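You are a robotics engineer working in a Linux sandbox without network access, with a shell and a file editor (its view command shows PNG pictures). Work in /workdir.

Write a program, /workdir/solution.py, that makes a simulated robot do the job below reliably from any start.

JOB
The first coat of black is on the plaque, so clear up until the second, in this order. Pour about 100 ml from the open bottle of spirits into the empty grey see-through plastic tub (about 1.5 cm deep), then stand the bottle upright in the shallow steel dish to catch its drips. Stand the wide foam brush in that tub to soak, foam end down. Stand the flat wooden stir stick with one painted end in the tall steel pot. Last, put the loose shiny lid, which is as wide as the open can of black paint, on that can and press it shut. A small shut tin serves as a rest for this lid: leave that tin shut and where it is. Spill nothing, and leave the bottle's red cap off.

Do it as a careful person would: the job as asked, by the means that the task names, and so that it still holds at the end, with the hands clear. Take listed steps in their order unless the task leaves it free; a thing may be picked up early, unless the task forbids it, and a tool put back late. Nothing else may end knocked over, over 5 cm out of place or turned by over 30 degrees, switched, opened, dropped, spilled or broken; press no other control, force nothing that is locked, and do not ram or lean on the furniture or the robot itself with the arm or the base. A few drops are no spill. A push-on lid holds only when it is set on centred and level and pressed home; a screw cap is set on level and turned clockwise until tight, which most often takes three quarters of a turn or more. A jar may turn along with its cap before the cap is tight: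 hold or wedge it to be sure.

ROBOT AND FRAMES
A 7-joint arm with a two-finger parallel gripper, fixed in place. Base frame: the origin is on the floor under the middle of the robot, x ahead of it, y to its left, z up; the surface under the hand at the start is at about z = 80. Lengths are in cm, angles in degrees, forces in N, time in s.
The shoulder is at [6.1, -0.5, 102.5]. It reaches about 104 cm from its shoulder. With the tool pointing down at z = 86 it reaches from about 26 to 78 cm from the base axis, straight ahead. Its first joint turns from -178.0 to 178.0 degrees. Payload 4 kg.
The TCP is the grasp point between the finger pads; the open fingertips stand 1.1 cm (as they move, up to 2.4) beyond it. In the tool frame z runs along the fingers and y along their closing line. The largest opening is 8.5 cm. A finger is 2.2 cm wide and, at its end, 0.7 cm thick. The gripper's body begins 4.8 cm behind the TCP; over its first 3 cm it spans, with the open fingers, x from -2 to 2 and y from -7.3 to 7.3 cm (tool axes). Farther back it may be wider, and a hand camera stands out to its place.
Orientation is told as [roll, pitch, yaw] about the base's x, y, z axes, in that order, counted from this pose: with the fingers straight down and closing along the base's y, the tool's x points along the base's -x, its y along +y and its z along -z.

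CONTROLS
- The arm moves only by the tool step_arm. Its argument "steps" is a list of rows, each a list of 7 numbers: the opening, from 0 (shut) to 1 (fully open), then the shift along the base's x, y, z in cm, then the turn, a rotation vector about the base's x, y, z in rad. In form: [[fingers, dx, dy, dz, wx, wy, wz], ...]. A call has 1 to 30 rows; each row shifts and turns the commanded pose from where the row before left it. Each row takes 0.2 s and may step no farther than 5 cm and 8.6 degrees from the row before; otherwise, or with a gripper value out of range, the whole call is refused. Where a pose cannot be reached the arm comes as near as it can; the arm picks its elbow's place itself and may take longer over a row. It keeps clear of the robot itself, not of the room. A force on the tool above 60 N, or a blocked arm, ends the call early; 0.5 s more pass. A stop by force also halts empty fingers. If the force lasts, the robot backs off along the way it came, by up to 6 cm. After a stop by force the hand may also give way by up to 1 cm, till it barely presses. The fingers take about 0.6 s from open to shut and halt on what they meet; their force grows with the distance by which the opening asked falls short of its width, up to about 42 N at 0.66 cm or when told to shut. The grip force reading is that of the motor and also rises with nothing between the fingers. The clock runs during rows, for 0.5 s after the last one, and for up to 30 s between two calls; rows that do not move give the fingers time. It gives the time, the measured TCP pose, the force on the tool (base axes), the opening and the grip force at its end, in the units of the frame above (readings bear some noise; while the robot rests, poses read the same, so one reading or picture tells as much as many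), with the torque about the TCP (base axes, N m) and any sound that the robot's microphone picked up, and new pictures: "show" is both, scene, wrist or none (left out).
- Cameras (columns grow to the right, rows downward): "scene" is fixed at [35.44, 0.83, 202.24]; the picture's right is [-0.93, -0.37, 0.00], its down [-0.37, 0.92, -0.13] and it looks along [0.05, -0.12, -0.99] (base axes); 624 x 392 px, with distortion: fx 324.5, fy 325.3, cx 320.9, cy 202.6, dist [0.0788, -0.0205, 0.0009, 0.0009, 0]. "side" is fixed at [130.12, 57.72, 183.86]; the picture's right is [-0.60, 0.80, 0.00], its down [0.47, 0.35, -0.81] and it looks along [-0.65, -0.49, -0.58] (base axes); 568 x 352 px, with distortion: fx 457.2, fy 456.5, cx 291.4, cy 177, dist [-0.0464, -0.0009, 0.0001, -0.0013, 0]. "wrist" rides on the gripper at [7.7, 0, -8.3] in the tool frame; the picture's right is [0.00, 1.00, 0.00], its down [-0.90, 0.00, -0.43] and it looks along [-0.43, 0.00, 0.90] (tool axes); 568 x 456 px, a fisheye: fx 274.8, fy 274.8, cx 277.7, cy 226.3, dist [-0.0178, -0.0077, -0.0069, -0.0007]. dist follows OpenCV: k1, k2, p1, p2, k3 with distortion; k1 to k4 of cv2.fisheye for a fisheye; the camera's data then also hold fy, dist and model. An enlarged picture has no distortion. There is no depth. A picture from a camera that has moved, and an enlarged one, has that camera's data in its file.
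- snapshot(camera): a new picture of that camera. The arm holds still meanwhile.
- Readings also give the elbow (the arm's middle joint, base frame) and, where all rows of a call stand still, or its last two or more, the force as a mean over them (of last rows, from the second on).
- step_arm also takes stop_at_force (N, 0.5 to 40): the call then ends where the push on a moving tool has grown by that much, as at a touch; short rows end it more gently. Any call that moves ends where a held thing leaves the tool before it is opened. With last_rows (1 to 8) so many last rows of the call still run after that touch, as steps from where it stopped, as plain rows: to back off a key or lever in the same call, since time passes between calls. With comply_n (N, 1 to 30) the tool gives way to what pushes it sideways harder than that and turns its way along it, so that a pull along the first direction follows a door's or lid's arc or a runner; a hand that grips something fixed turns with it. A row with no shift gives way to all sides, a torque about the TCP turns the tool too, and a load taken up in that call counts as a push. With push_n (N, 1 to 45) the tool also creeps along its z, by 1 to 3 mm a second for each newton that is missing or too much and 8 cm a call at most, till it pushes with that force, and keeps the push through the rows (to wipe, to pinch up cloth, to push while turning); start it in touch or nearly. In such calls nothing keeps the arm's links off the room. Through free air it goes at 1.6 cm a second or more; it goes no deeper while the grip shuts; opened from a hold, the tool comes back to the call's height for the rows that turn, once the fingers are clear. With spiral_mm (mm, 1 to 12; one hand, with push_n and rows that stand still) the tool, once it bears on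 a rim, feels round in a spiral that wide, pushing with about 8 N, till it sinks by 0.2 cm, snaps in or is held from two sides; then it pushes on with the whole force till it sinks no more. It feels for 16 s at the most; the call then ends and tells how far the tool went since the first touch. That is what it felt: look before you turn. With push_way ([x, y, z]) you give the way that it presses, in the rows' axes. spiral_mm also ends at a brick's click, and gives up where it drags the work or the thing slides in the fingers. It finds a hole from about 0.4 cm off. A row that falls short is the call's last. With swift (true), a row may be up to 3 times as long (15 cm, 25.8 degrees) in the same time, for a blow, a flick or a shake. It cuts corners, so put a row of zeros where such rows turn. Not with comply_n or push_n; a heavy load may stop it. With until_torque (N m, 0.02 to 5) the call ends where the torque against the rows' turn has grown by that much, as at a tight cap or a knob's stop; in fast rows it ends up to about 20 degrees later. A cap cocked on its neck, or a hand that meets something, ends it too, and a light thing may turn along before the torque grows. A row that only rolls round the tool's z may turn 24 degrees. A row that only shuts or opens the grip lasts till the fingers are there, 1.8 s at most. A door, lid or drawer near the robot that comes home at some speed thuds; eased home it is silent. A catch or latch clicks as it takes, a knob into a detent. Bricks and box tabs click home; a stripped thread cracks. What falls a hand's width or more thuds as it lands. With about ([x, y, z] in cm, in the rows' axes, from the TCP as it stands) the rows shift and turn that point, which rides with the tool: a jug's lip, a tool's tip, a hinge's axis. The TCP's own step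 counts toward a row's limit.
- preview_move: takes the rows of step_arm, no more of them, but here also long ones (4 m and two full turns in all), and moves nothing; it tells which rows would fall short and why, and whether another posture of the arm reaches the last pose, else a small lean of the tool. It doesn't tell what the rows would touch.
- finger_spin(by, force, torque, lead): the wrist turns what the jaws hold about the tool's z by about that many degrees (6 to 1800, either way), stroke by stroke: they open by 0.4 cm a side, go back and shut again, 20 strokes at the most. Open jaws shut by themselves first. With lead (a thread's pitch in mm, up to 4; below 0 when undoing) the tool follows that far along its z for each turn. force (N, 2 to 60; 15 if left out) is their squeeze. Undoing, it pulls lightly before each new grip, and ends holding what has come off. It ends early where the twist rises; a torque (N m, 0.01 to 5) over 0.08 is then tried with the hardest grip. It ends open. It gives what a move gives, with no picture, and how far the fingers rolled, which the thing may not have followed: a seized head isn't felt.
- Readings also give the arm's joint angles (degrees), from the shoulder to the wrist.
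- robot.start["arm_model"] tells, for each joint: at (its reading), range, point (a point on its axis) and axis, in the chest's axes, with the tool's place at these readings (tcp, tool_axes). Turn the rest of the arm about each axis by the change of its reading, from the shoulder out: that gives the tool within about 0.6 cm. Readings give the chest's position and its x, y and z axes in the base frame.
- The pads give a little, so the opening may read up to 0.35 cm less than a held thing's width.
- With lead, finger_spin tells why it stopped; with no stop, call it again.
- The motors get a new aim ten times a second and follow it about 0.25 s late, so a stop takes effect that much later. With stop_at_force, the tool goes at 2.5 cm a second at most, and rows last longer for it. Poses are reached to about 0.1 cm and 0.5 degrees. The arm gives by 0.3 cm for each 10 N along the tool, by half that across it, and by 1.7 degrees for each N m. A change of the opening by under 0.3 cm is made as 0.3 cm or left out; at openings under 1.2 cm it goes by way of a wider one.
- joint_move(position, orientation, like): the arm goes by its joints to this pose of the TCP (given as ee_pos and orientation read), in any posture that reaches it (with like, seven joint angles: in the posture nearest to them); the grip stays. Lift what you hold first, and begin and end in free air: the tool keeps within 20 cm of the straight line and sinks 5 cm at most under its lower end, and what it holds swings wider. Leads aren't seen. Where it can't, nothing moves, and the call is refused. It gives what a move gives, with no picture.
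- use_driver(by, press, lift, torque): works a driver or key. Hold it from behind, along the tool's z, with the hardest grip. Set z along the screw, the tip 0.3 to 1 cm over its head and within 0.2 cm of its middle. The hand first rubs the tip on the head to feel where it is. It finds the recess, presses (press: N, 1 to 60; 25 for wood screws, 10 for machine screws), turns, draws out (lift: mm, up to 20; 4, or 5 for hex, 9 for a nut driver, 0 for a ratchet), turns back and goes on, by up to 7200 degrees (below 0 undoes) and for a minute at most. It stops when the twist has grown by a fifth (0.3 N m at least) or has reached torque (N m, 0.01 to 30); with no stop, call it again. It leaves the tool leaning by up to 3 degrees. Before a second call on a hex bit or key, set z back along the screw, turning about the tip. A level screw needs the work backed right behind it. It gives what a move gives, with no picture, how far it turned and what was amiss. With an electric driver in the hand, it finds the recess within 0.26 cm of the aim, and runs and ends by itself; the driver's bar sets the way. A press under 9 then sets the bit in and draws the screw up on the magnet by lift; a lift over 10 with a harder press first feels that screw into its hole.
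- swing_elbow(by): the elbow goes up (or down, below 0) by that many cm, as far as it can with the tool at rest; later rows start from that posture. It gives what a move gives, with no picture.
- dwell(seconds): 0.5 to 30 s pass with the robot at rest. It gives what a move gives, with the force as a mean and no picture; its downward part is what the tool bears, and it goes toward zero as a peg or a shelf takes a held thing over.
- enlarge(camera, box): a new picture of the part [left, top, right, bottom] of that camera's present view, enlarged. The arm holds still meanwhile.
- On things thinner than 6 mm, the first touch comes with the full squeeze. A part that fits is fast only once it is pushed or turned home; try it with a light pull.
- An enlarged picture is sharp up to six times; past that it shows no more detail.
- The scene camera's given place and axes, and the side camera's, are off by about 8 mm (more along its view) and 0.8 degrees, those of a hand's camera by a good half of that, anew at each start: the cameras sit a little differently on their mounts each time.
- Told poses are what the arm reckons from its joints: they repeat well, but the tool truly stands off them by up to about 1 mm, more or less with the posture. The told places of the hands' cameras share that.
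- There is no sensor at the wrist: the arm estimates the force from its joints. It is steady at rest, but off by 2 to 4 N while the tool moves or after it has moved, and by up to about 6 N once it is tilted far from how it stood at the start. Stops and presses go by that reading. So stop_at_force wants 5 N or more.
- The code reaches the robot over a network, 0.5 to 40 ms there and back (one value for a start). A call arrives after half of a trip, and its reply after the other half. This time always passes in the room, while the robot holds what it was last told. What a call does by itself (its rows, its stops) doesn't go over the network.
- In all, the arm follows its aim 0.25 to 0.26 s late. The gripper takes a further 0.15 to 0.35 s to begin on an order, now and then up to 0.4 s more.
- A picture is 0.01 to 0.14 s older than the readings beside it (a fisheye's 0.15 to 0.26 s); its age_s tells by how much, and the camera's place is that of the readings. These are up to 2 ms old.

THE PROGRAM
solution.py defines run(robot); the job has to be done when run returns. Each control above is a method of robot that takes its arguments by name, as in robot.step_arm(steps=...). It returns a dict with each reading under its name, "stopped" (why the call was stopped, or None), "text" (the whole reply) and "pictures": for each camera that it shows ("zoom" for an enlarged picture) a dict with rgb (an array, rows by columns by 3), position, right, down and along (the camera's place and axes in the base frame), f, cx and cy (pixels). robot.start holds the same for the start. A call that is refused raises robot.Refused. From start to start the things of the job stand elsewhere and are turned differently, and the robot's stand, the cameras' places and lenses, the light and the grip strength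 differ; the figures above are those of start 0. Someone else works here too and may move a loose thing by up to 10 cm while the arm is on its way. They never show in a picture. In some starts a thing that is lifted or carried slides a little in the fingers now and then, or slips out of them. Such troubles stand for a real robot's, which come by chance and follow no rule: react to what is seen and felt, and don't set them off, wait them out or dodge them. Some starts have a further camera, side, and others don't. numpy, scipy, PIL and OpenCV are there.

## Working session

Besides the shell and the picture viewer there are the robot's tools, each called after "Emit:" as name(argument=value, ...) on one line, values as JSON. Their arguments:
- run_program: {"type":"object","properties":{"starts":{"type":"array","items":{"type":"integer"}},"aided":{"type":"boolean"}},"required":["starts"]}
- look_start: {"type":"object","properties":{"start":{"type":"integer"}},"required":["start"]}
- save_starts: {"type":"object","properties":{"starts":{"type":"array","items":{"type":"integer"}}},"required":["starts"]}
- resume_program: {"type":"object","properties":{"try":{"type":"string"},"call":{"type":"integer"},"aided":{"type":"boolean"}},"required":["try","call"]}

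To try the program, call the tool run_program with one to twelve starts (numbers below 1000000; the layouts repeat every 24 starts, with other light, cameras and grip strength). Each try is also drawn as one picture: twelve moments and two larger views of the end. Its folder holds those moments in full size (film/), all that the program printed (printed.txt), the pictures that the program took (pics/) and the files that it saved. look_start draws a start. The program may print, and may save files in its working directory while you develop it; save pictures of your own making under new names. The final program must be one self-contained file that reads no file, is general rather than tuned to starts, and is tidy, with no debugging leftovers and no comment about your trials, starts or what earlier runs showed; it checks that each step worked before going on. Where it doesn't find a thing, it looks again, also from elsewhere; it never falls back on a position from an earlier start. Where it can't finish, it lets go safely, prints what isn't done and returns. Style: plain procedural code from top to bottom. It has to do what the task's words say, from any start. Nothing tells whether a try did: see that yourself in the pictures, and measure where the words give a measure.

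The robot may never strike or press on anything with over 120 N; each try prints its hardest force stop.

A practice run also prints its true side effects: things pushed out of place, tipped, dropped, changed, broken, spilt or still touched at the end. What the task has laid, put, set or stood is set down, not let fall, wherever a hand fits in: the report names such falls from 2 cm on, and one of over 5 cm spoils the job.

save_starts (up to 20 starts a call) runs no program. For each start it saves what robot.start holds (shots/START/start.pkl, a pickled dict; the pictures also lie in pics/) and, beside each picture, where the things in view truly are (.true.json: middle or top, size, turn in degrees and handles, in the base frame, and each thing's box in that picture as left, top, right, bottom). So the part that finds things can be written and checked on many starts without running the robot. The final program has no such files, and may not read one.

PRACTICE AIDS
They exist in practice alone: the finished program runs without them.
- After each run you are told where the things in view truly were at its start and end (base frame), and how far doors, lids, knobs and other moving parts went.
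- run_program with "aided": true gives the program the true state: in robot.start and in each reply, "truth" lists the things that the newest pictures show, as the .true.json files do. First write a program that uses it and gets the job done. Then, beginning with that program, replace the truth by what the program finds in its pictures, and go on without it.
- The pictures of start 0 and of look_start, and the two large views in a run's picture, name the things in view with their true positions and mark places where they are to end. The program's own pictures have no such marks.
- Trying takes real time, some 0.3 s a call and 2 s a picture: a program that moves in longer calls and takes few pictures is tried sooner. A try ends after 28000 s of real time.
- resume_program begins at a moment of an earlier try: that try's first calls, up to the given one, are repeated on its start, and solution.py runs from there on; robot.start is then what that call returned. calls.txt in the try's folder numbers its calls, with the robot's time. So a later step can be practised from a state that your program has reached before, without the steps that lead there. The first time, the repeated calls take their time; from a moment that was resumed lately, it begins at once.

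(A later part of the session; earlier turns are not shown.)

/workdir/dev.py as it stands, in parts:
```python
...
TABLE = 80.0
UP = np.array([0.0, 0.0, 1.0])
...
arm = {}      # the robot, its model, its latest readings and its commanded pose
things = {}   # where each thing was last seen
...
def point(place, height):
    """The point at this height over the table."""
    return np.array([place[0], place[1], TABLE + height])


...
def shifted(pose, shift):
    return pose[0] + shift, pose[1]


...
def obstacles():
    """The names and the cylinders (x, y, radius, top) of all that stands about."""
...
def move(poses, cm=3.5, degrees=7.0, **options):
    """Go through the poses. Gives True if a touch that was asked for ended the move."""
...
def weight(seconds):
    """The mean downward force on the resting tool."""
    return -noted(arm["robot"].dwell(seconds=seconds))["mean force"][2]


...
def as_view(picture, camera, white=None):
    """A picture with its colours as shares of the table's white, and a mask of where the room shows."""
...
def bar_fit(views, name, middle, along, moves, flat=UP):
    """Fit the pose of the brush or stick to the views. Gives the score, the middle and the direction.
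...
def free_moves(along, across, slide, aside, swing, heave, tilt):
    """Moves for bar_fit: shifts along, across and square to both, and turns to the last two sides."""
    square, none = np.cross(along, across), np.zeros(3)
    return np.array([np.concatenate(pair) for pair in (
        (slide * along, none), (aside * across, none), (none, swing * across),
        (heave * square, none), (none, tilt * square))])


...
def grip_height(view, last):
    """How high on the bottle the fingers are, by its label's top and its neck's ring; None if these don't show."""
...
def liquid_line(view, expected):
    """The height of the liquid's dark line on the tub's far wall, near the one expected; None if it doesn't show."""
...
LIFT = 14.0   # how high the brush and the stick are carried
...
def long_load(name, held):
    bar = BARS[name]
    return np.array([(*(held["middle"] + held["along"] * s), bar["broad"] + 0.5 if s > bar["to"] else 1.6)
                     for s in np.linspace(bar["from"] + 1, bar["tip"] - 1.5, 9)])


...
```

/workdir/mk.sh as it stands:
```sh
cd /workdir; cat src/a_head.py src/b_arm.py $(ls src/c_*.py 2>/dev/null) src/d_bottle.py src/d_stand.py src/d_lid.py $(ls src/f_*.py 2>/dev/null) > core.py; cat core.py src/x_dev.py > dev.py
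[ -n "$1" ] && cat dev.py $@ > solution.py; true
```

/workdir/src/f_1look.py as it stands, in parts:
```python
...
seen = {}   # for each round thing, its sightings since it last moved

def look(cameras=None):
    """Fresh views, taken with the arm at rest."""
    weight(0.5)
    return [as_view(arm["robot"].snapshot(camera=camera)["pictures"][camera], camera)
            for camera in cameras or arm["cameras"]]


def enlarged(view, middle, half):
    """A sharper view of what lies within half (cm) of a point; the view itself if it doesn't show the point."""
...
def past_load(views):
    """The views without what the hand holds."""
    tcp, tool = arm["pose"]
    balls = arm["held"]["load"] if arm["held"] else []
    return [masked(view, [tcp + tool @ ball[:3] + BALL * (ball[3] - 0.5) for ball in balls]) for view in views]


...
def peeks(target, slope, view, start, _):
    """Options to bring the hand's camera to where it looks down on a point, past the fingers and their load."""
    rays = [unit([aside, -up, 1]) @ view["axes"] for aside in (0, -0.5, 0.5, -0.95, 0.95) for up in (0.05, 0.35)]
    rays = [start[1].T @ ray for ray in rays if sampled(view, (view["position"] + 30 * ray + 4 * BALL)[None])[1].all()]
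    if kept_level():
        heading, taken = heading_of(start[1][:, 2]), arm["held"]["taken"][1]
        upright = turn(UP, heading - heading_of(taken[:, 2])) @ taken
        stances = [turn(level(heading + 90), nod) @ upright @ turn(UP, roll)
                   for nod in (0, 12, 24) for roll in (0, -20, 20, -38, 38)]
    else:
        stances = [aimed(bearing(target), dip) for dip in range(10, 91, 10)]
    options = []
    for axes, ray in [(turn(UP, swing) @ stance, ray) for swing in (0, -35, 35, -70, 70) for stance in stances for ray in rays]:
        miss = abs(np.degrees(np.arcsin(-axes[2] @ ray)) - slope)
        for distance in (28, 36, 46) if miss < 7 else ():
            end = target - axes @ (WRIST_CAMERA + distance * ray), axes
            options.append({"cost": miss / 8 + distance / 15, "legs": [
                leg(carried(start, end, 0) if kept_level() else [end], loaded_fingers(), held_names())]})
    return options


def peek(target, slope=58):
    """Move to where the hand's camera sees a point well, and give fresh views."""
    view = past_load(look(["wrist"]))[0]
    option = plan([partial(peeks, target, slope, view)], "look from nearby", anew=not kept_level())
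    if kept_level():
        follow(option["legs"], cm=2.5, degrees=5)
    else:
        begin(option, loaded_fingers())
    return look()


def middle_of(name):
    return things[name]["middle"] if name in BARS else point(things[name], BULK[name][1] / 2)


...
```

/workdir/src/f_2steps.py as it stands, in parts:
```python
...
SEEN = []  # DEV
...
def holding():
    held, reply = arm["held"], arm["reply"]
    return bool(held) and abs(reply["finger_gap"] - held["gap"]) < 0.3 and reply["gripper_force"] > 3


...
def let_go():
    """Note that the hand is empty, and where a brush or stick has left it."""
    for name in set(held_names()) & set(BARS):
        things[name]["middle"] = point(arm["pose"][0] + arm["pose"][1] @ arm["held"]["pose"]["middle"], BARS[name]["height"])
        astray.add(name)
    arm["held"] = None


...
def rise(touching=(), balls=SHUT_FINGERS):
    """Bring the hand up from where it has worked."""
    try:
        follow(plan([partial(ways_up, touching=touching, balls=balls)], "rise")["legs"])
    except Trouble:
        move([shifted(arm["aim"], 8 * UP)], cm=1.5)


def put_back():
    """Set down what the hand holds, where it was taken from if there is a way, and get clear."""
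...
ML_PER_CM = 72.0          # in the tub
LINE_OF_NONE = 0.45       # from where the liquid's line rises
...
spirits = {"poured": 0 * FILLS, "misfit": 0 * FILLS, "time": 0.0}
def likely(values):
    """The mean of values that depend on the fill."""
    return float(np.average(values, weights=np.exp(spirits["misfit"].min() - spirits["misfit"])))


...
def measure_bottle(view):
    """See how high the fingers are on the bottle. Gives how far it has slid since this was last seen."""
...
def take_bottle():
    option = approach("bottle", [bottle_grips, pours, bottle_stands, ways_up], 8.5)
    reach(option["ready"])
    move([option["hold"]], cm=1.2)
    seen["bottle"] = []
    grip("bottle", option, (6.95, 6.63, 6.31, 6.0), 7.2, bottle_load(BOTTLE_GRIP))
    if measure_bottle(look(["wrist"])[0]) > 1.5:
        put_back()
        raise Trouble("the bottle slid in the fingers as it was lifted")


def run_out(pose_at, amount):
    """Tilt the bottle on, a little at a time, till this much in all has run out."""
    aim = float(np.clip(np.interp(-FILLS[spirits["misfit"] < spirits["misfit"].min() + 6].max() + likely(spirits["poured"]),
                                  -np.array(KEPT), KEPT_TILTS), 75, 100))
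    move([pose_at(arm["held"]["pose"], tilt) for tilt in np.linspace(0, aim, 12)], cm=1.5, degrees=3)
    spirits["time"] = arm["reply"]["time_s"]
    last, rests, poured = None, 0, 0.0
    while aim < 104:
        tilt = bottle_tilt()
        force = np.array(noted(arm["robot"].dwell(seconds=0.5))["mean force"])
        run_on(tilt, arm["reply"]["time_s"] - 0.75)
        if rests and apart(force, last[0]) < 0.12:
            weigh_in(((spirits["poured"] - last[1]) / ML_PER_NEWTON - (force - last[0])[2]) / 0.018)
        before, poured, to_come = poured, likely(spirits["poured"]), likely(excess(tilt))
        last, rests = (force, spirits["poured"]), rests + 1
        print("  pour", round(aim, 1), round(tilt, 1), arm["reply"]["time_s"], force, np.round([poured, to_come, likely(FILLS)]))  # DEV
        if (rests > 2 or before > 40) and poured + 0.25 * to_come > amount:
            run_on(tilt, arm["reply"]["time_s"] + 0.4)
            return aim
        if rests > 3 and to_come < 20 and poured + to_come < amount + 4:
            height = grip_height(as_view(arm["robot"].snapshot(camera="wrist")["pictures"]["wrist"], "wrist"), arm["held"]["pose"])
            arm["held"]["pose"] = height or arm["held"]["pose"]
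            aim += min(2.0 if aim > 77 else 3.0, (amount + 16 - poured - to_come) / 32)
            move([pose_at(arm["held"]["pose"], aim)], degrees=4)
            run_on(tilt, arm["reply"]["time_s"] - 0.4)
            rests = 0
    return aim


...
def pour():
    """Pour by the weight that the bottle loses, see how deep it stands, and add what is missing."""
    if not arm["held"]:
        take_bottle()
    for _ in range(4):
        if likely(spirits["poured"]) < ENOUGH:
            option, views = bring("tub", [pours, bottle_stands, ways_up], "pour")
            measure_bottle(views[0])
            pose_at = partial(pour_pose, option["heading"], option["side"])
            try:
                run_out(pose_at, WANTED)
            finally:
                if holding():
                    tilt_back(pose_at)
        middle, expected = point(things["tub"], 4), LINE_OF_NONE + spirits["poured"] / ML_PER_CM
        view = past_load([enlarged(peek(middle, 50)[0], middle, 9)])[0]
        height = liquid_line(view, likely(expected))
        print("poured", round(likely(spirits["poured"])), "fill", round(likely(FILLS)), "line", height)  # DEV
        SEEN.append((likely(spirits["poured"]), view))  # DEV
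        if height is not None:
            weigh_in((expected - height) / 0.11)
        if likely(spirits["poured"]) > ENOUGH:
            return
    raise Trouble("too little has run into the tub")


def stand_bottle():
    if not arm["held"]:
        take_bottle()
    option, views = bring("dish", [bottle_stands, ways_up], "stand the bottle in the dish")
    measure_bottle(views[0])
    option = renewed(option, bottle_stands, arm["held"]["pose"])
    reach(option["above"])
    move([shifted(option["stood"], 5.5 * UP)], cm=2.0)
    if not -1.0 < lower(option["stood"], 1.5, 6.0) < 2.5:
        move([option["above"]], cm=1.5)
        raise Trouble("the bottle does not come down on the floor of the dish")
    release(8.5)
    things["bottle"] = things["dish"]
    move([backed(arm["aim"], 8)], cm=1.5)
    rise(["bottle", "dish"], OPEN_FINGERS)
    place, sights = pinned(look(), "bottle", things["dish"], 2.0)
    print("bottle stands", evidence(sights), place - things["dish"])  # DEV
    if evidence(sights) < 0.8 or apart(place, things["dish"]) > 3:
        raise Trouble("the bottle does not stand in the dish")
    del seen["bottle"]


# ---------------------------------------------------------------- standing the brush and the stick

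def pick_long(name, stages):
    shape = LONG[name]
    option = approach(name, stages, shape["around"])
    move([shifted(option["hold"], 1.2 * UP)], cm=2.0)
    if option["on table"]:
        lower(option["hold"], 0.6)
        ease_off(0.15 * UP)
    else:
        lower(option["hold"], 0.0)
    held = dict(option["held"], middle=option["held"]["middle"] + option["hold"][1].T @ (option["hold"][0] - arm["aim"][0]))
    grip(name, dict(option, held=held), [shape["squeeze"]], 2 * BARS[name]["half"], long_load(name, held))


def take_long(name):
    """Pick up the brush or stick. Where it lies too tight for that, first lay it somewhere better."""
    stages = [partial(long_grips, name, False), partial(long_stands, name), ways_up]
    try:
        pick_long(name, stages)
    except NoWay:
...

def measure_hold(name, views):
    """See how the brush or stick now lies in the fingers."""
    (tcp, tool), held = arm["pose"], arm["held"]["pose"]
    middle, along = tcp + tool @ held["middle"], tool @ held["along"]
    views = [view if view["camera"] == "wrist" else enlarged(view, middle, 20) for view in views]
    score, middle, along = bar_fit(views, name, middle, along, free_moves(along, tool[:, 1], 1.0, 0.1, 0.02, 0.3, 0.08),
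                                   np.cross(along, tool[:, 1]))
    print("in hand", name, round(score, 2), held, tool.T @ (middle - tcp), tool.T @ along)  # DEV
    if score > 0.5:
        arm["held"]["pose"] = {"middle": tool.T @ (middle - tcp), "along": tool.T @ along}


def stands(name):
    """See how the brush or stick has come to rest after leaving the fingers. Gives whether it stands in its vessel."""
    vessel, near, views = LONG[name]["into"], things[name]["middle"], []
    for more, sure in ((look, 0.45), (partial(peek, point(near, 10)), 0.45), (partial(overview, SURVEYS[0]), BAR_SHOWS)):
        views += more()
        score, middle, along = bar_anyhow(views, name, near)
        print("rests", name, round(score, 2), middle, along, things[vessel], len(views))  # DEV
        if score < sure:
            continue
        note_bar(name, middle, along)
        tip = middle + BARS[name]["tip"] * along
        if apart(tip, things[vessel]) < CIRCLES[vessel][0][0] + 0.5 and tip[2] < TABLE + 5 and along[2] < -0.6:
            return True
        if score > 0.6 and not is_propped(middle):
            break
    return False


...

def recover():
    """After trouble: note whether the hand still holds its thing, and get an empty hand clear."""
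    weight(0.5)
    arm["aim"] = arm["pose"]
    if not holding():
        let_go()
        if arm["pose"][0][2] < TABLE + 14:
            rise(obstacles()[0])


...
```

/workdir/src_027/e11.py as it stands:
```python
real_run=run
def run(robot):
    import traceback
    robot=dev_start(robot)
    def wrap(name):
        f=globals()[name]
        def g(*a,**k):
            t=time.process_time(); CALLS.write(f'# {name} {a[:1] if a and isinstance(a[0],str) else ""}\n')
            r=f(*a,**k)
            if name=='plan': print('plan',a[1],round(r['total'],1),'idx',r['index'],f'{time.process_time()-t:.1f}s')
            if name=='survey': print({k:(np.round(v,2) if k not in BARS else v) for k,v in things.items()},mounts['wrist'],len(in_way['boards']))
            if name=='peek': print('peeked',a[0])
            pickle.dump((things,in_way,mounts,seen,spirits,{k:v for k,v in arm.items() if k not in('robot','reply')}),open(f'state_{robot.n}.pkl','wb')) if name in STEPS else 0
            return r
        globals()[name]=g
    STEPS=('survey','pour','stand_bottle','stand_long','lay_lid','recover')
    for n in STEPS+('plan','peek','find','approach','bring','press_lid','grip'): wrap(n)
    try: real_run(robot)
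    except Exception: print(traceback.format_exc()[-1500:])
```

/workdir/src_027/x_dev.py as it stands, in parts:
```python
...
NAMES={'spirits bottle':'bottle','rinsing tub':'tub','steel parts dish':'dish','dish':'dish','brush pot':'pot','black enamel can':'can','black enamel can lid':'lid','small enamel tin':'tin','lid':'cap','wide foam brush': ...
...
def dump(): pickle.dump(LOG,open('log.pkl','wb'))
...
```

```bash
cd /workdir && python - <<'E'
import re
def sub(f,a,b,n=1):
    s=open(f).read(); assert s.count(a)>=1,(f,a); open(f,'w').write(s.replace(a,b) if n==0 else s.replace(a,b,n))
L,S='src/f_1look.py','src/f_2steps.py'
sub(L,'''def look(cameras=None):
    """Fresh views, taken with the arm at rest."""
    weight(0.5)
    return [as_view(arm["robot"].snapshot(camera=camera)["pictures"][camera], camera)
            for camera in cameras or arm["cameras"]]
''','''def glance(camera="wrist"):
    return as_view(arm["robot"].snapshot(camera=camera)["pictures"][camera], camera)


def look(cameras=None):
    """Fresh views, taken with the arm at rest."""
    weight(0.5)
    return [glance(camera) for camera in cameras or arm["cameras"]]
''')
sub(L,'for distance in (28, 36, 46) if miss','for distance in (35, 45) if miss')
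sub(L,'view = past_load(look(["wrist"]))[0]','view = past_load([glance()])[0]')
sub(S,'''grip_height(as_view(arm["robot"].snapshot(camera="wrist")["pictures"]["wrist"], "wrist"), arm["held"]["pose"])''','''grip_height(glance(), arm["held"]["pose"])''')
sub(S,'measure_bottle(look(["wrist"])[0])','measure_bottle(glance())')
sub(S,'''        middle, expected = point(things["tub"], 4), LINE_OF_NONE + spirits["poured"] / ML_PER_CM
        view = past_load([enlarged(peek(middle, 50)[0], middle, 9)])[0]
''','''        middle, expected = middle_of("tub"), LINE_OF_NONE + spirits["poured"] / ML_PER_CM
        view = past_load([enlarged(peek(middle, 50)[0], middle, 8)])[0]
''')
sub(S,'''    score, middle, along = bar_fit(views, name, middle, along, free_moves(along, tool[:, 1], 1.0, 0.1, 0.02, 0.3, 0.08),
                                   np.cross(along, tool[:, 1]))
    print("in hand", name, round(score, 2), held, tool.T @ (middle - tcp), tool.T @ along)  # DEV
    if score > 0.5:
        arm["held"]["pose"] = {"middle": tool.T @ (middle - tcp), "along": tool.T @ along}
''','''    moves = free_moves(along, tool[:, 1], 0.8, 0.1, 0.02, 0.15, 0.12)
    moves[4, :3] = moves[4, 3:] * ((held["middle"] - [0, 0, 1.5]) @ held["along"])   # it swivels between the fingertips
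    score, middle, along = bar_fit(views, name, middle, along, moves, np.cross(along, tool[:, 1]))
    print("in hand", name, len(views), round(score, 2), held["middle"], held["along"], tool.T @ (middle - tcp), tool.T @ along, true_hold(name))  # DEV
    if score > 0.5:
        held = {"middle": tool.T @ (middle - tcp), "along": tool.T @ along}
        arm["held"].update(pose=held, load=long_load(name, held))
''')
s=open(S).read()
a=s.index('def measure_hold'); b=s.index('def stands(')
block=s[a:b]; s=s[:a]+s[b:]
s=s.replace('def pick_long(',block+'def pick_long(')
s=s.replace('''long_load(name, held))


def take_long''','''long_load(name, held))
    measure_hold(name, [glance()])
    lowest = (arm["aim"][0] + arm["held"]["load"][:, :3] @ arm["aim"][1].T)[:, 2].min() - TABLE
    if lowest < LIFT - 2:
        move([shifted(arm["aim"], (LIFT - lowest) * UP)], cm=2.0)


def take_long''')
s=s.replace('''def recover():
    """After trouble: note whether the hand still holds its thing, and get an empty hand clear."""
    weight(0.5)
    arm["aim"] = arm["pose"]
    if not holding():
        let_go()
        if arm["pose"][0][2] < TABLE + 14:
            rise(obstacles()[0])
''','''def recover(trouble):
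    """Note whether the hand still holds its thing, set down what it can't bring on, and get an empty hand clear."""
    weight(0.5)
    arm["aim"] = arm["pose"]
    if not holding():
        let_go()
        if arm["pose"][0][2] < TABLE + 14:
            rise(obstacles()[0])
    elif isinstance(trouble, NoWay):
        put_back()
''').replace('                recover()\n','                recover(trouble)\n')
s=s.replace('''    del seen["bottle"]
''','''    del seen["bottle"]
    dev_line()  # DEV
''')
open(S,'w').write(s)
open('src/x_dev.py','a').write('''
def true_hold(name):
    tcp,tool=arm['pose']; out=[]
    for k,v in TR.items():
        if NAMES.get(k)==name or (name=='brush' and k.endswith('brush head')): out.append(tool.T@(np.array(v['centre'])-tcp))
    return out
def dev_line():
    m=middle_of('tub'); V=peek(m,50); z=past_load([enlarged(V[0],m,8)])[0]; e=LINE_OF_NONE+likely(spirits['poured'])/ML_PER_CM
    print('empty-hand line',liquid_line(z,e),'expected',round(e,2)); SEEN.append(('empty',z))
    if len(V)>2: SEEN.append(('side',enlarged(V[2],m,8)))
    pickle.dump({'seen':[(a,{k:v for k,v in b.items() if k!='colour'}) for a,b in SEEN],'things':dict(things),'mounts':mounts,'spirits':spirits},open('data.pkl','wb'))
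''')
E
cat > sum.sh <<'E'
for d in "$@"; do echo "== $d"; grep -v "^  pour\|^plan\|^  hold\|peeked\|^{\|^done\|^bottle stands\|^in hand\|^lowered\|^can at\|^lid in" $d/out.txt | sed 's/array//g; s/  */ /g; s/\([0-9]\.[0-9][0-9]\)[0-9]*/\1/g; s/^rests \([a-z]*\) \([0-9.]*\).*\] \([0-9]*\)$/\1 \2 (\3)/; s/^\(press [^[]*\).*/\1/; s/Trying to //; s/; the commanded.*//' | cut -c1-130 | uniq -c | sed 's/^ *1 //' | tr '\n' '|'; echo; done
E
sh mk.sh src/e11.py && python -c "import solution"
```

```text
(no output)
```

Emit:
run_program(starts=[48,51,52,53,54,55,56,67,69,70,71,75], aided=true)

```text
start 48: the program ran to its end; ended at 407 s after 275 calls; force stops 0; side effects: none; picture: runs/030_start48/film.png
truly, at the start (base frame, cm): spirits bottle middle [59.1, 28.1, 92.1], turned -37.0 degrees; rinsing tub middle [55.2, 4.0, 84.7], turned 128.0 degrees; dish top [30.5, 14.7, 80.4], turned -19.0 degrees; wide foam brush middle [61.3, -28.2, 80.8], turned -114.0 degrees; stir stick middle [46.0, -2.0, 80.2], turned -90.0 degrees; brush pot middle [27.5, -49.2, 85.2], turned -129.0 degrees; black enamel can middle [80.4, -13.8, 85.4], turned -111.0 degrees; steel parts dish middle [30.5, 14.7, 82.0], turned -19.0 degrees; black enamel can lid middle [38.0, -25.0, 87.9], turned -90.0 degrees; lid middle [50.0, 30.0, 81.1], turned -90.0 degrees; small enamel tin middle [38.0, -25.0, 83.5], turned -90.0 degrees
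truly, at the end (base frame, cm): spirits bottle middle [30.6, 14.8, 92.5], turned -63.0 degrees; rinsing tub middle [55.2, 4.0, 84.7], turned 128.0 degrees; wide foam brush middle [56.0, 7.3, 92.0], turned -104.0 degrees; stir stick middle [32.3, -49.0, 93.2], turned -179.0 degrees; brush pot middle [27.5, -49.2, 85.2], turned -129.0 degrees; black enamel can middle [80.4, -13.8, 85.4], turned -111.0 degrees; black enamel can lid middle [80.4, -13.8, 90.8], turned -104.0 degrees; paint can key middle [100.0, -10.2, 80.3], turned -90.0 degrees; wide foam brush head middle [55.5, 5.1, 83.9]; dust rag middle [80.2, 23.3, 80.3], its own corners [[65.9, 36.0, 80.3], [67.3, 10.0, 80.4], [93.6, 11.2, 80.3], [92.1, 37.1, 80.4]], 100% lying open
truly, parts that move: desk fan vanes turns from 0 (shut) to 180 (open) degrees: 0 at the start, 0 to 0 on the way, 0 at the end; turntable tray turns from 0 (shut) to 360 (open) degrees: -0 at the start, -0 to -0 on the way, -0 at the end

start 51: the program ran to its end; ended at 402 s after 268 calls; force stops 0; side effects: none; picture: runs/030_start51/film.png
truly, at the start (base frame, cm): spirits bottle middle [67.9, -15.7, 92.1], turned -141.0 degrees; rinsing tub middle [61.2, -27.3, 84.7], turned 145.0 degrees; dish top [49.8, 3.4, 80.4], turned -31.0 degrees; wide foam brush middle [42.7, -41.5, 80.8], turned 4.0 degrees; stir stick middle [52.3, -19.8, 80.2], turned -135.0 degrees; brush pot middle [7.8, -33.9, 85.2], turned -28.0 degrees; black enamel can middle [63.3, -55.6, 85.4], turned -50.0 degrees; black enamel can lid middle [30.4, -30.4, 87.9], turned -135.0 degrees; small enamel tin middle [30.4, -30.4, 83.5], turned -135.0 degrees
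truly, at the end (base frame, cm): spirits bottle middle [49.7, 3.4, 92.5], turned -123.0 degrees; rinsing tub middle [61.2, -27.3, 84.7], turned 145.0 degrees; wide foam brush middle [61.5, -31.6, 89.9], turned 93.0 degrees; stir stick middle [12.1, -36.2, 93.1], turned 152.0 degrees; brush pot middle [7.8, -33.9, 85.2], turned -28.0 degrees; black enamel can middle [63.4, -55.7, 85.4], turned -50.0 degrees; black enamel can lid middle [63.4, -55.7, 90.8], turned -80.0 degrees; paint can key middle [84.8, -63.7, 80.3], turned -135.0 degrees; wide foam brush head middle [61.3, -26.5, 83.3]; lid middle [30.4, -30.4, 87.3], turned -135.0 degrees
truly, parts that move: left table drawer slides from 0 (shut) to 320 (open) mm: 0 at the start, 0 to 0 on the way, 0 at the end; turntable tray turns from 0 (shut) to 360 (open) degrees: -0 at the start, -0 to -0 on the way, -0 at the end

start 52: the program ran to its end; ended at 392 s after 264 calls; force stops 0; side effects: none; picture: runs/030_start52/film.png
truly, at the start (base frame, cm): spirits bottle middle [77.7, -8.4, 92.1], turned 46.0 degrees; rinsing tub middle [60.3, -27.4, 84.7], turned 48.0 degrees; dish top [52.5, 12.8, 80.4], turned 60.0 degrees; wide foam brush middle [42.3, -36.1, 80.8], turned 22.0 degrees; stir stick middle [53.7, -10.6, 80.2], turned -136.0 degrees; brush pot middle [1.3, -39.6, 85.2], turned -170.0 degrees; black enamel can middle [58.7, -48.1, 85.4], turned -13.0 degrees; black enamel can lid middle [26.9, -26.9, 87.9], turned -135.0 degrees; small enamel tin middle [26.9, -26.9, 83.5], turned -135.0 degrees; wide foam brush head middle [50.1, -33.0, 81.1]
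truly, at the end (base frame, cm): spirits bottle middle [52.6, 13.0, 92.5], turned 38.0 degrees; rinsing tub middle [60.2, -27.4, 84.7], turned 48.0 degrees; dish top [52.5, 12.8, 80.4], turned 60.0 degrees; wide foam brush middle [60.6, -31.7, 90.0], turned 93.0 degrees; stir stick middle [4.8, -42.9, 93.1], turned 136.0 degrees; brush pot middle [1.3, -39.6, 85.2], turned -170.0 degrees; black enamel can middle [58.7, -48.1, 85.4], turned -13.0 degrees; black enamel can lid middle [58.7, -48.1, 90.8], turned -166.0 degrees; wide foam brush head middle [60.3, -26.8, 83.3]; paint can key middle [81.2, -60.2, 80.3], turned -135.0 degrees; lid middle [26.9, -26.9, 87.3], turned -135.0 degrees; small enamel tin middle [26.9, -26.9, 83.5], turned -135.0 degrees
truly, parts that move: left table drawer slides from 0 (shut) to 320 (open) mm: 0 at the start, 0 to 0 on the way, 0 at the end; turntable tray turns from 0 (shut) to 360 (open) degrees: -0 at the start, -0 to -0 on the way, -0 at the end; desk fan vanes turns from 0 (shut) to 180 (open) degrees: 0 at the start, 0 to 0 on the way, 0 at the end

start 53: the program ran to its end; ended at 404 s after 275 calls; force stops 0; side effects: none; picture: runs/030_start53/film.png
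truly, at the start (base frame, cm): spirits bottle middle [60.5, -26.8, 92.1], turned 147.0 degrees; rinsing tub middle [50.1, -35.1, 84.7], turned -95.0 degrees; dish top [53.0, 14.2, 80.4], turned -121.0 degrees; wide foam brush middle [25.0, -44.6, 80.8], turned -166.0 degrees; stir stick middle [45.3, -19.8, 80.2], turned -135.0 degrees; brush pot middle [4.6, -49.1, 85.2], turned -72.0 degrees; black enamel can middle [57.4, -63.3, 85.4], turned 53.0 degrees; black enamel can lid middle [23.3, -30.4, 87.9], turned -135.0 degrees; small enamel tin middle [23.3, -30.4, 83.5], turned -135.0 degrees; wide foam brush head middle [16.9, -46.6, 81.1]
truly, at the end (base frame, cm): spirits bottle middle [53.3, 14.2, 92.5], turned -155.0 degrees; rinsing tub middle [50.1, -35.1, 84.7], turned -95.0 degrees; dish top [53.0, 14.2, 80.4], turned -121.0 degrees; wide foam brush middle [52.5, -33.7, 92.2], turned -148.0 degrees; stir stick middle [8.7, -51.7, 93.2], turned 148.0 degrees; brush pot middle [4.6, -49.1, 85.2], turned -72.0 degrees; black enamel can middle [57.5, -63.4, 85.4], turned 53.0 degrees; black enamel can lid middle [57.5, -63.4, 90.8], turned -165.0 degrees; paint can key middle [77.7, -63.7, 80.3], turned -135.0 degrees; wide foam brush head middle [51.2, -34.5, 84.0]; half-painted plaque middle [26.7, -84.6, 82.8], turned -113.0 degrees; scrap pine board middle [28.2, -84.8, 80.9], turned -113.0 degrees
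truly, parts that move: desk fan speed dial turns from 0 (shut) to 120 (open) degrees: 0 at the start, 0 to 0 on the way, 0 at the end; left table drawer slides from 0 (shut) to 320 (open) mm: 0 at the start, 0 to 0 on the way, 0 at the end; turntable tray turns from 0 (shut) to 360 (open) degrees: -0 at the start, -0 to -0 on the way, -0 at the end; desk fan vanes turns from 0 (shut) to 180 (open) degrees: 0 at the start, 0 to 0 on the way, 0 at the end

start 54: the program ran to its end; ended at 454 s after 307 calls; force stops 0; side effects: none; picture: runs/030_start54/film.png
truly, at the start (base frame, cm): spirits bottle middle [57.6, -25.4, 92.1], turned 134.0 degrees; rinsing tub middle [46.9, -31.3, 84.7], turned -20.0 degrees; dish top [57.6, 2.8, 80.4], turned 49.0 degrees; wide foam brush middle [23.0, -53.4, 80.8], turned 29.0 degrees; stir stick middle [33.1, -32.0, 80.2], turned 140.0 degrees; brush pot middle [5.2, -43.4, 85.2], turned 22.0 degrees; black enamel can middle [59.7, -63.6, 85.4], turned -64.0 degrees; steel parts dish middle [57.6, 2.8, 82.0], turned 49.0 degrees; black enamel can lid middle [19.8, -33.9, 87.9], turned -135.0 degrees; lid middle [67.2, -3.5, 81.1], turned -135.0 degrees; small enamel tin middle [19.8, -33.9, 83.5], turned -135.0 degrees
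truly, at the end (base frame, cm): spirits bottle middle [57.6, 2.8, 92.5], turned -167.0 degrees; rinsing tub middle [46.9, -31.3, 84.7], turned -20.0 degrees; dish top [57.6, 2.8, 80.4], turned 49.0 degrees; wide foam brush middle [50.8, -29.4, 90.0], turned -155.0 degrees; stir stick middle [0.8, -45.3, 93.1], turned 23.0 degrees; brush pot middle [5.2, -43.4, 85.2], turned 22.0 degrees; black enamel can middle [59.8, -63.7, 85.4], turned -64.0 degrees; black enamel can lid middle [59.8, -63.7, 90.8], turned -63.0 degrees; paint can key middle [74.1, -67.3, 80.3], turned -135.0 degrees; wide foam brush head middle [46.2, -31.5, 83.3]
truly, parts that move: desk fan vanes turns from 0 (shut) to 180 (open) degrees: 0 at the start, 0 to 0 on the way, 0 at the end; turntable tray turns from 0 (shut) to 360 (open) degrees: -0 at the start, -0 to -0 on the way, -0 at the end; desk fan speed dial turns from 0 (shut) to 120 (open) degrees: 0 at the start, 0 to 0 on the way, 0 at the end

start 55: the program ran to its end; ended at 394 s after 270 calls; force stops 0; side effects: none; picture: runs/030_start55/film.png
truly, at the start (base frame, cm): spirits bottle middle [64.8, -13.0, 92.1], turned 39.0 degrees; rinsing tub middle [56.9, -26.6, 84.7], turned -76.0 degrees; dish top [47.7, 6.4, 80.4], turned 97.0 degrees; wide foam brush middle [20.7, -53.0, 80.8], turned -168.0 degrees; stir stick middle [41.2, -25.7, 80.2], turned -134.0 degrees; brush pot middle [4.7, -31.5, 85.2], turned -72.0 degrees; black enamel can middle [49.4, -53.8, 85.4], turned -121.0 degrees; black enamel can lid middle [23.3, -30.4, 87.9], turned -135.0 degrees; steel parts dish middle [47.7, 6.4, 82.0], turned 97.0 degrees; small enamel tin middle [23.3, -30.4, 83.5], turned -135.0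 degrees
truly, at the end (base frame, cm): spirits bottle middle [47.8, 6.5, 92.5], turned 47.0 degrees; rinsing tub middle [56.9, -26.6, 84.7], turned -76.0 degrees; wide foam brush middle [60.7, -24.7, 89.8], turned -153.0 degrees; stir stick middle [0.5, -34.1, 93.1], turned 31.0 degrees; brush pot middle [4.7, -31.5, 85.2], turned -72.0 degrees; black enamel can middle [49.5, -53.8, 85.4], turned -122.0 degrees; black enamel can lid middle [49.5, -53.8, 90.8], turned -71.0 degrees; wide foam brush head middle [56.1, -27.1, 83.3]; paint can key middle [77.7, -63.7, 80.3], turned -135.0 degrees; lid middle [23.3, -30.4, 87.3], turned -135.0 degrees; small enamel tin middle [23.3, -30.4, 83.5], turned -135.0 degrees; half-painted plaque middle [26.7, -84.6, 82.8], turned -113.0 degrees; scrap pine board middle [28.2, -84.8, 80.9], turned -113.0 degrees
truly, parts that move: left table drawer slides from 0 (shut) to 320 (open) mm: 0 at the start, 0 to 0 on the way, 0 at the end; turntable tray turns from 0 (shut) to 360 (open) degrees: 0 at the start, 0 to 0 on the way, 0 at the end

start 56: the program ran to its end; ended at 411 s after 275 calls; force stops 0; side effects: none; picture: runs/030_start56/film.png
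truly, at the start (base frame, cm): spirits bottle middle [69.0, -12.0, 92.1], turned -135.0 degrees; rinsing tub middle [58.3, -25.1, 84.7], turned 16.0 degrees; dish top [49.6, 12.7, 80.4], turned -158.0 degrees; wide foam brush middle [36.8, -40.6, 80.8], turned -163.0 degrees; stir stick middle [48.8, -16.3, 80.2], turned -135.0 degrees; brush pot middle [9.3, -33.9, 85.2], turned -19.0 degrees; black enamel can middle [71.8, -51.4, 85.4], turned 1.0 degrees; black enamel can lid middle [26.9, -26.9, 87.9], turned -135.0 degrees; small enamel tin middle [26.9, -26.9, 83.5], turned -135.0 degrees; wide foam brush head middle [28.8, -43.1, 81.1]
truly, at the end (base frame, cm): spirits bottle middle [49.6, 12.6, 92.5], turned -123.0 degrees; rinsing tub middle [58.3, -25.1, 84.7], turned 16.0 degrees; dish top [49.6, 12.7, 80.4], turned -158.0 degrees; wide foam brush middle [60.6, -23.9, 92.3], turned -153.0 degrees; stir stick middle [13.6, -36.0, 93.2], turned 154.0 degrees; brush pot middle [9.3, -33.9, 85.2], turned -19.0 degrees; black enamel can middle [72.0, -51.6, 85.4], turned 1.0 degrees; black enamel can lid middle [72.0, -51.6, 90.8], turned -76.0 degrees; paint can key middle [81.2, -60.2, 80.3], turned -135.0 degrees; wide foam brush head middle [60.1, -24.1, 84.0]; desk fan vanes middle [112.5, -50.6, 106.5], turned to 0.0 degrees (shut 0.0, open 180.0); dust rag middle [90.9, -22.5, 80.3], its own corners [[89.7, -3.4, 80.3], [72.4, -22.8, 80.4], [91.8, -40.6, 80.3], [109.1, -21.2, 80.4]], 100% lying open; desk fan speed dial middle [109.8, -51.5, 84.7], turned to 0.0 degrees (shut 0.0, open 120.0)
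truly, parts that move: left table drawer slides from 0 (shut) to 320 (open) mm: 0 at the start, 0 to 0 on the way, 0 at the end; turntable tray turns from 0 (shut) to 360 (open) degrees: -0 at the start, -0 to -0 on the way, -0 at the end; desk fan speed dial turns from 0 (shut) to 120 (open) degrees: 0 at the start, 0 to 0 on the way, 0 at the end; desk fan vanes turns from 0 (shut) to 180 (open) degrees: 0 at the start, 0 to 0 on the way, 0 at the end

start 67: the program ran to its end; ended at 454 s after 307 calls; force stops 0; side effects: none; picture: runs/030_start67/film.png
truly, at the start (base frame, cm): spirits bottle middle [62.2, -21.8, 92.1], turned -142.0 degrees; rinsing tub middle [44.1, -33.6, 84.7], turned 14.0 degrees; dish top [52.8, 4.6, 80.4], turned -110.0 degrees; wide foam brush middle [22.3, -47.6, 80.8], turned -81.0 degrees; stir stick middle [45.3, -19.8, 80.2], turned -135.0 degrees; brush pot middle [1.5, -43.1, 85.2], turned 149.0 degrees; black enamel can middle [64.2, -57.4, 85.4], turned -160.0 degrees; steel parts dish middle [52.8, 4.6, 82.0], turned -110.0 degrees; black enamel can lid middle [23.3, -30.4, 87.9], turned -135.0 degrees
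truly, at the end (base frame, cm): spirits bottle middle [53.1, 4.2, 92.5], turned -129.0 degrees; rinsing tub middle [44.1, -33.6, 84.7], turned 14.0 degrees; wide foam brush middle [46.9, -31.8, 91.9], turned -148.0 degrees; stir stick middle [4.7, -46.6, 93.2], turned 133.0 degrees; brush pot middle [1.5, -43.1, 85.2], turned 149.0 degrees; black enamel can middle [64.4, -57.6, 85.4], turned -160.0 degrees; black enamel can lid middle [64.4, -57.6, 90.8], turned -159.0 degrees; paint can key middle [77.7, -63.7, 80.3], turned -135.0 degrees; wide foam brush head middle [44.9, -33.1, 83.9]
truly, parts that move: turntable tray turns from 0 (shut) to 360 (open) degrees: -0 at the start, -0 to -0 on the way, -0 at the end; desk fan vanes turns from 0 (shut) to 180 (open) degrees: 0 at the start, 0 to 0 on the way, 0 at the end; desk fan speed dial turns from 0 (shut) to 120 (open) degrees: 0 at the start, 0 to 0 on the way, 0 at the end

start 69: the program ran to its end; ended at 401 s after 262 calls; force stops 0; side effects: none; picture: runs/030_start69/film.png
truly, at the start (base frame, cm): spirits bottle middle [65.1, 36.6, 92.1], turned 43.0 degrees; rinsing tub middle [61.1, 16.7, 84.7], turned 79.0 degrees; dish top [38.6, 38.2, 80.4], turned -133.0 degrees; wide foam brush middle [59.3, -6.9, 80.8], turned 60.0 degrees; stir stick middle [51.0, 18.0, 80.2], turned -90.0 degrees; brush pot middle [37.8, -45.9, 85.2], turned 32.0 degrees; black enamel can middle [81.7, 11.6, 85.4], turned 47.0 degrees; black enamel can lid middle [43.0, -5.0, 87.9], turned -90.0 degrees; small enamel tin middle [43.0, -5.0, 83.5], turned -90.0 degrees
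truly, at the end (base frame, cm): spirits bottle middle [38.5, 38.3, 92.5], turned 152.0 degrees; rinsing tub middle [61.1, 16.7, 84.7], turned 79.0 degrees; dish top [38.6, 38.2, 80.4], turned -133.0 degrees; wide foam brush middle [65.4, 17.2, 90.0], turned -172.0 degrees; stir stick middle [42.4, -44.5, 93.2], turned -163.0 degrees; brush pot middle [37.8, -45.9, 85.2], turned 32.0 degrees; black enamel can middle [81.8, 11.6, 85.4], turned 47.0 degrees; black enamel can lid middle [81.8, 11.6, 90.8], turned -84.0 degrees; wide foam brush head middle [60.5, 16.5, 83.3]; paint can key middle [105.0, 9.8, 80.3], turned -90.0 degrees; dust rag middle [85.2, 43.3, 80.3], its own corners [[70.9, 56.0, 80.3], [72.3, 30.0, 80.4], [98.6, 31.2, 80.3], [97.1, 57.1, 80.4]], 100% lying open
truly, parts that move: left table drawer slides from 0 (shut) to 320 (open) mm: 0 at the start, 0 to 0 on the way, 0 at the end; turntable tray turns from 0 (shut) to 360 (open) degrees: -0 at the start, -0 to -0 on the way, -0 at the end

start 70: the program ran to its end; ended at 481 s after 331 calls; force stops 0; side effects: none; picture: runs/030_start70/film.png
truly, at the start (base frame, cm): spirits bottle middle [75.0, -7.9, 92.1], turned 49.0 degrees; rinsing tub middle [60.5, -24.0, 84.7], turned -9.0 degrees; dish top [62.2, 16.0, 80.4], turned -18.0 degrees; wide foam brush middle [51.5, -44.7, 80.8], turned -79.0 degrees; stir stick middle [56.3, -15.0, 80.2], turned 48.0 degrees; brush pot middle [0.7, -41.6, 85.2], turned -115.0 degrees; black enamel can middle [69.9, -53.2, 85.4], turned -99.0 degrees; black enamel can lid middle [26.9, -26.9, 87.9], turned -135.0 degrees; small enamel tin middle [26.9, -26.9, 83.5], turned -135.0 degrees; steel parts dish middle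 [62.2, 16.0, 82.0], turned -18.0 degrees; lid middle [74.2, 3.5, 81.1], turned -135.0 degrees
truly, at the end (base frame, cm): spirits bottle middle [62.4, 15.9, 92.5], turned 47.0 degrees; rinsing tub middle [60.5, -24.0, 84.7], turned -9.0 degrees; dish top [62.2, 16.0, 80.4], turned -18.0 degrees; wide foam brush middle [63.7, -21.1, 89.9], turned -139.0 degrees; stir stick middle [4.8, -44.2, 93.1], turned 146.0 degrees; brush pot middle [0.7, -41.6, 85.2], turned -115.0 degrees; black enamel can middle [69.9, -53.2, 85.4], turned -99.0 degrees; black enamel can lid middle [69.9, -53.2, 90.8], turned -66.0 degrees; paint can key middle [81.2, -60.2, 80.3], turned -135.0 degrees; wide foam brush head middle [59.8, -24.5, 83.3]; desk fan vanes middle [112.5, -50.6, 106.5], turned to 0.0 degrees (shut 0.0, open 180.0)
truly, parts that move: turntable tray turns from 0 (shut) to 360 (open) degrees: -0 at the start, -0 to -0 on the way, -0 at the end; desk fan vanes turns from 0 (shut) to 180 (open) degrees: 0 at the start, 0 to 0 on the way, 0 at the end; desk fan speed dial turns from 0 (shut) to 120 (open) degrees: 0 at the start, 0 to 0 on the way, 0 at the end

start 71: the program ran to its end; ended at 403 s after 270 calls; force stops 0; side effects: none; picture: runs/030_start71/film.png
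truly, at the start (base frame, cm): spirits bottle middle [69.4, -16.0, 92.1], turned -23.0 degrees; rinsing tub middle [49.8, -34.9, 84.7], turned 124.0 degrees; dish top [58.3, 8.0, 80.4], turned 126.0 degrees; wide foam brush middle [31.9, -47.7, 80.8], turned 17.0 degrees; stir stick middle [44.7, -26.2, 80.2], turned 36.0 degrees; brush pot middle [9.3, -52.1, 85.2], turned 118.0 degrees; black enamel can middle [60.3, -47.0, 85.4], turned 120.0 degrees
truly, at the end (base frame, cm): spirits bottle middle [58.4, 8.0, 92.5], turned -15.0 degrees; rinsing tub middle [49.6, -35.5, 84.7], turned 128.0 degrees; dish top [58.3, 8.0, 80.4], turned 126.0 degrees; wide foam brush middle [49.2, -35.1, 92.4], turned -94.0 degrees; stir stick middle [13.9, -53.5, 93.1], turned 163.0 degrees; brush pot middle [9.3, -52.1, 85.2], turned 118.0 degrees; black enamel can middle [60.4, -47.0, 85.4], turned 120.0 degrees; black enamel can lid middle [60.4, -47.0, 90.8], turned -134.0 degrees; wide foam brush head middle [49.1, -37.3, 84.3]; paint can key middle [74.1, -67.3, 80.3], turned -135.0 degrees; dust rag middle [83.8, -29.5, 80.3], its own corners [[82.7, -10.5, 80.3], [65.3, -29.9, 80.4], [84.7, -47.6, 80.3], [102.0, -28.3, 80.4]], 100% lying open
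truly, parts that move: turntable tray turns from 0 (shut) to 360 (open) degrees: -0 at the start, -0 to -0 on the way, -0 at the end; desk fan speed dial turns from 0 (shut) to 120 (open) degrees: 0 at the start, 0 to 0 on the way, 0 at the end

start 75: the program ran to its end; ended at 401 s after 265 calls; force stops 0; side effects: none; picture: runs/030_start75/film.png
truly, at the start (base frame, cm): spirits bottle middle [67.9, -15.7, 92.1], turned -141.0 degrees; rinsing tub middle [61.2, -27.3, 84.7], turned 145.0 degrees; dish top [49.8, 3.4, 80.4], turned -31.0 degrees; wide foam brush middle [42.7, -41.5, 80.8], turned 4.0 degrees; stir stick middle [52.3, -19.8, 80.2], turned -135.0 degrees; brush pot middle [7.8, -33.9, 85.2], turned -28.0 degrees; black enamel can middle [63.3, -55.6, 85.4], turned -50.0 degrees; black enamel can lid middle [30.4, -30.4, 87.9], turned -135.0 degrees; small enamel tin middle [30.4, -30.4, 83.5], turned -135.0 degrees; wide foam brush head middle [51.1, -41.0, 81.1]
truly, at the end (base frame, cm): spirits bottle middle [49.7, 3.4, 92.5], turned -124.0 degrees; rinsing tub middle [61.2, -27.7, 84.7], turned 141.0 degrees; wide foam brush middle [61.1, -29.9, 92.4], turned 90.0 degrees; stir stick middle [12.0, -36.3, 93.1], turned 152.0 degrees; brush pot middle [7.8, -33.9, 85.2], turned -28.0 degrees; black enamel can middle [63.4, -55.8, 85.4], turned -49.0 degrees; black enamel can lid middle [63.4, -55.8, 90.8], turned -82.0 degrees; wide foam brush head middle [61.1, -29.4, 84.0]; paint can key middle [84.8, -63.7, 80.3], turned -135.0 degrees; lid middle [30.4, -30.4, 87.3], turned -135.0 degrees
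truly, parts that move: left table drawer slides from 0 (shut) to 320 (open) mm: 0 at the start, 0 to 0 on the way, 0 at the end; turntable tray turns from 0 (shut) to 360 (open) degrees: -0 at the start, -0 to -0 on the way, -0 at the end
```

```bash
cd /workdir; sh sum.sh runs/030*; grep -h "^in hand" runs/030*/out.txt | sed 's/array//g; s/  */ /g; s/\[ /[/g; s/ \]/]/g' | cut -c9-200 | sort | awk 'NR%2==0'
```

```text
== runs/030_start48
poured 103 fill 255 line 1.68|empty-hand line 1.86 expected 1.77|brush 0.8 (3)|stick 0.55 (3)|press 0.01 19 snap |All done.|
== runs/030_start51
poured 104 fill 343 line 1.79|empty-hand line 1.78 expected 1.83|brush 0.75 (3)|stick 0.51 (3)|press 0.06 19 snap |All done.|
== runs/030_start52
poured 103 fill 339 line 1.68|empty-hand line 1.66 expected 1.75|brush 0.75 (3)|stick 0.52 (3)|press 0.0 19 snap |All done.|
== runs/030_start53
poured 102 fill 263 line 1.93|empty-hand line 1.77 expected 1.91|brush 0.74 (3)|stick 0.47 (3)|press 0.05 19 snap |All done.|
== runs/030_start54
poured 102 fill 270 line 1.53|poured 102 fill 257 line 1.80|empty-hand line 1.66 expected 1.83|brush 0.75 (3)|stick 0.73 (3)|press -0.07 19 snap |All done.|
== runs/030_start55
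poured 103 fill 275 line 1.75|empty-hand line 1.96 expected 1.81|brush 0.74 (3)|stick 0.6 (3)|press 0.07 19 snap |All done.|
== runs/030_start56
poured 102 fill 280 line 1.69|empty-hand line 1.67 expected 1.76|brush 0.65 (3)|stick 0.57 (3)|press 0.04 19 None |press 0.04 26 snap |All done.|
== runs/030_start67
pour the spirits into the tub: the bottle slid in the fingers as it was lifted.|poured 102 fill 266 line 1.69|empty-hand line 1.53 expected 1.78|brush 0.74 (3)|stick 0.53 (3)|press 0.03 19 snap |All done.|
== runs/030_start69
poured 102 fill 328 line 1.68|empty-hand line 1.87 expected 1.75|brush 0.68 (3)|stick 0.5 (3)|press 0.05 19 snap |All done.|
== runs/030_start70
poured 102 fill 338 line 1.28|poured 102 fill 313 line 1.52|poured 102 fill 300 line 1.79|empty-hand line 1.92 expected 1.84|brush 0.74 (3)|stick 0.5 (3)|press -0.06 19 snap |All done.|
== runs/030_start71
poured 103 fill 267 line 1.59|empty-hand line 1.65 expected 1.72|brush 0.6 (3)|stick 0.58 (3)|press 0.1 19 snap |All done.|
== runs/030_start75
poured 103 fill 350 line 1.90|empty-hand line 1.89 expected 1.89|brush 0.69 (3)|stick 0.55 (3)|press 0.09 19 snap |All done.|
brush 1 0.73 [-3.99 0.04 1.24] [-1. -0. -0.06] [-3.89 0.12 1.54] [-1. -0. 0.01] [([-4.02, -0.07, 1.47]), ([-12.34, -0.05, 1.26])]
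brush 1 0.94 [2.72 -0. 3.86] [0.84 -0. 0.54] [2.92 -0.01 3.76] [0.86 -0.01 0.51] [([2.61, -0. , 4.06]), ([9.56, 0.05, 8.53])]
brush 1 0.94 [3.01 -0.01 2.74] [0.96 -0. 0.3] [3.17 -0.05 2.61] [0.95 -0. 0.33] [([3.05, 0.04, 3.11]), ([10.99, 0.09, 5.66])]
brush 1 0.96 [2.8 0.01 3.81] [0.85 -0. 0.53] [2.78 0.09 3.55] [0.88 -0. 0.48] [([2.68, -0.06, 3.94]), ([9.67, -0.1 , 8.55])]
brush 1 0.98 [2.96 0.04 2.77] [0.96 0. 0.28] [3.62 0.13 2.9] [0.92 -0. 0.38] [([3.16, 0. , 3.08]), ([11.17, -0.08, 5.67])]
brush 1 0.99 [2.96 0.04 2.84] [0.95 0. 0.3] [3.22 0.12 2.94] [0.92 -0.01 0.38] [([2.83, -0.01, 3.01]), ([10.71, 0.01, 5.67])]
brush 3 0.49 [3.17 -0.05 2.61] [0.95 -0. 0.33] [2.74 -0.02 2.11] [0.98 -0. 0.22] [([3.01, 0.03, 3.04]), ([11. , 0.01, 5.71])]
brush 3 0.52 [-4.85 -0.03 5.24] [-0.84 -0. 0.54] [-4.44 -0.21 5.49] [-0.83 -0. 0.55] [([-4.94, 0.04, 5.64]), ([-11.86, 0.03, 10.18])]
brush 3 0.57 [3.12 0.16 3.41] [0.87 -0. 0.49] [2.87 0.13 3.25] [0.9 -0. 0.44] [([2.76, -0.02, 4.23]), ([9.79, -0.08, 8.73])]
brush 3 0.62 [3.19 0.21 2.9] [0.93 -0.01 0.38] [3.22 0.23 3.32] [0.94 -0.02 0.35] [([2.86, -0.09, 3.11]), ([10.72, -0.1 , 5.97])]
brush 3 0.63 [2.92 0.08 3.47] [0.87 -0.01 0.5] [2.81 0.1 3.97] [0.85 -0.01 0.52] [([2.69, 0.05, 4.15]), ([9.69, 0. , 8.71])]
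brush 3 0.66 [2.91 0.09 3.62] [0.85 -0.01 0.52] [3.1 0.07 4.5] [0.83 0.01 0.56] [([2.7 , -0.05, 4.09]), ([9.73, -0.08, 8.64])]
stick 1 0.9 [-1.5 -0.02 2.07] [1. 0. -0.01] [-1.43 -0.05 1.69] [1. 0. -0.01] [([-1.37, 0.02, 2.16])]
stick 1 0.96 [-10.54 0.06 5.05] [-0.96 -0. 0.26] [-10.66 -0.02 4.48] [-0.98 -0. 0.21] [([-10.54, -0.12, 5.27])]
stick 1 0.98 [2.85 0.02 3.21] [0.96 0. 0.26] [2.82 0.11 2.88] [0.97 -0. 0.24] [([2.83, -0.06, 3.27])]
stick 1 0.99 [3.97 0.01 2.05] [1. 0. 0.] [3.94 0.04 1.72] [1. -0.01 0.02] [([4. , 0.05, 2.14])]
stick 1 0.99 [6.69 -0.04 4.19] [0.97 0. 0.26] [6.46 0.01 3.7] [0.97 0. 0.23] [([6.64, 0.02, 4.25])]
stick 1 1.0 [6.63 0.03 4.21] [0.96 -0. 0.26] [6.59 0. 3.85] [0.97 -0. 0.25] [([6.57, -0. , 4.25])]
stick 3 0.5 [-1.43 -0.05 1.69] [1. 0. -0.01] [-1.41 -0.05 2.29] [1. 0. 0.02] [([-1.35, -0. , 2.15])]
stick 3 0.53 [6.34 0.07 3.54] [0.98 -0. 0.21] [6.51 0.06 4.81] [0.95 0. 0.33] [([6.58, -0.02, 4.74])]
stick 3 0.55 [-10.66 -0.02 4.48] [-0.98 -0. 0.21] [-10.82 0. 5.27] [-0.96 -0.01 0.27] [([-10.56, 0.03, 5.28])]
stick 3 0.6 [8.32 -0.03 1.91] [1. 0. 0.01] [7.85 -0.02 2.44] [1. 0. 0.02] [([8.17, -0.01, 2.13])]
stick 3 0.62 [3.94 0.04 1.72] [1. -0.01 0.02] [4.04 0.03 2.33] [1. -0. 0.02] [([4. , 0. , 2.17])]
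stick 3 0.72 [-9.91 0.08 2.11] [-1. -0. 0.01] [-9.89 0.1 2.99] [-1. -0.02 0.09] [([-9.99, 0.14, 2.88])]
```

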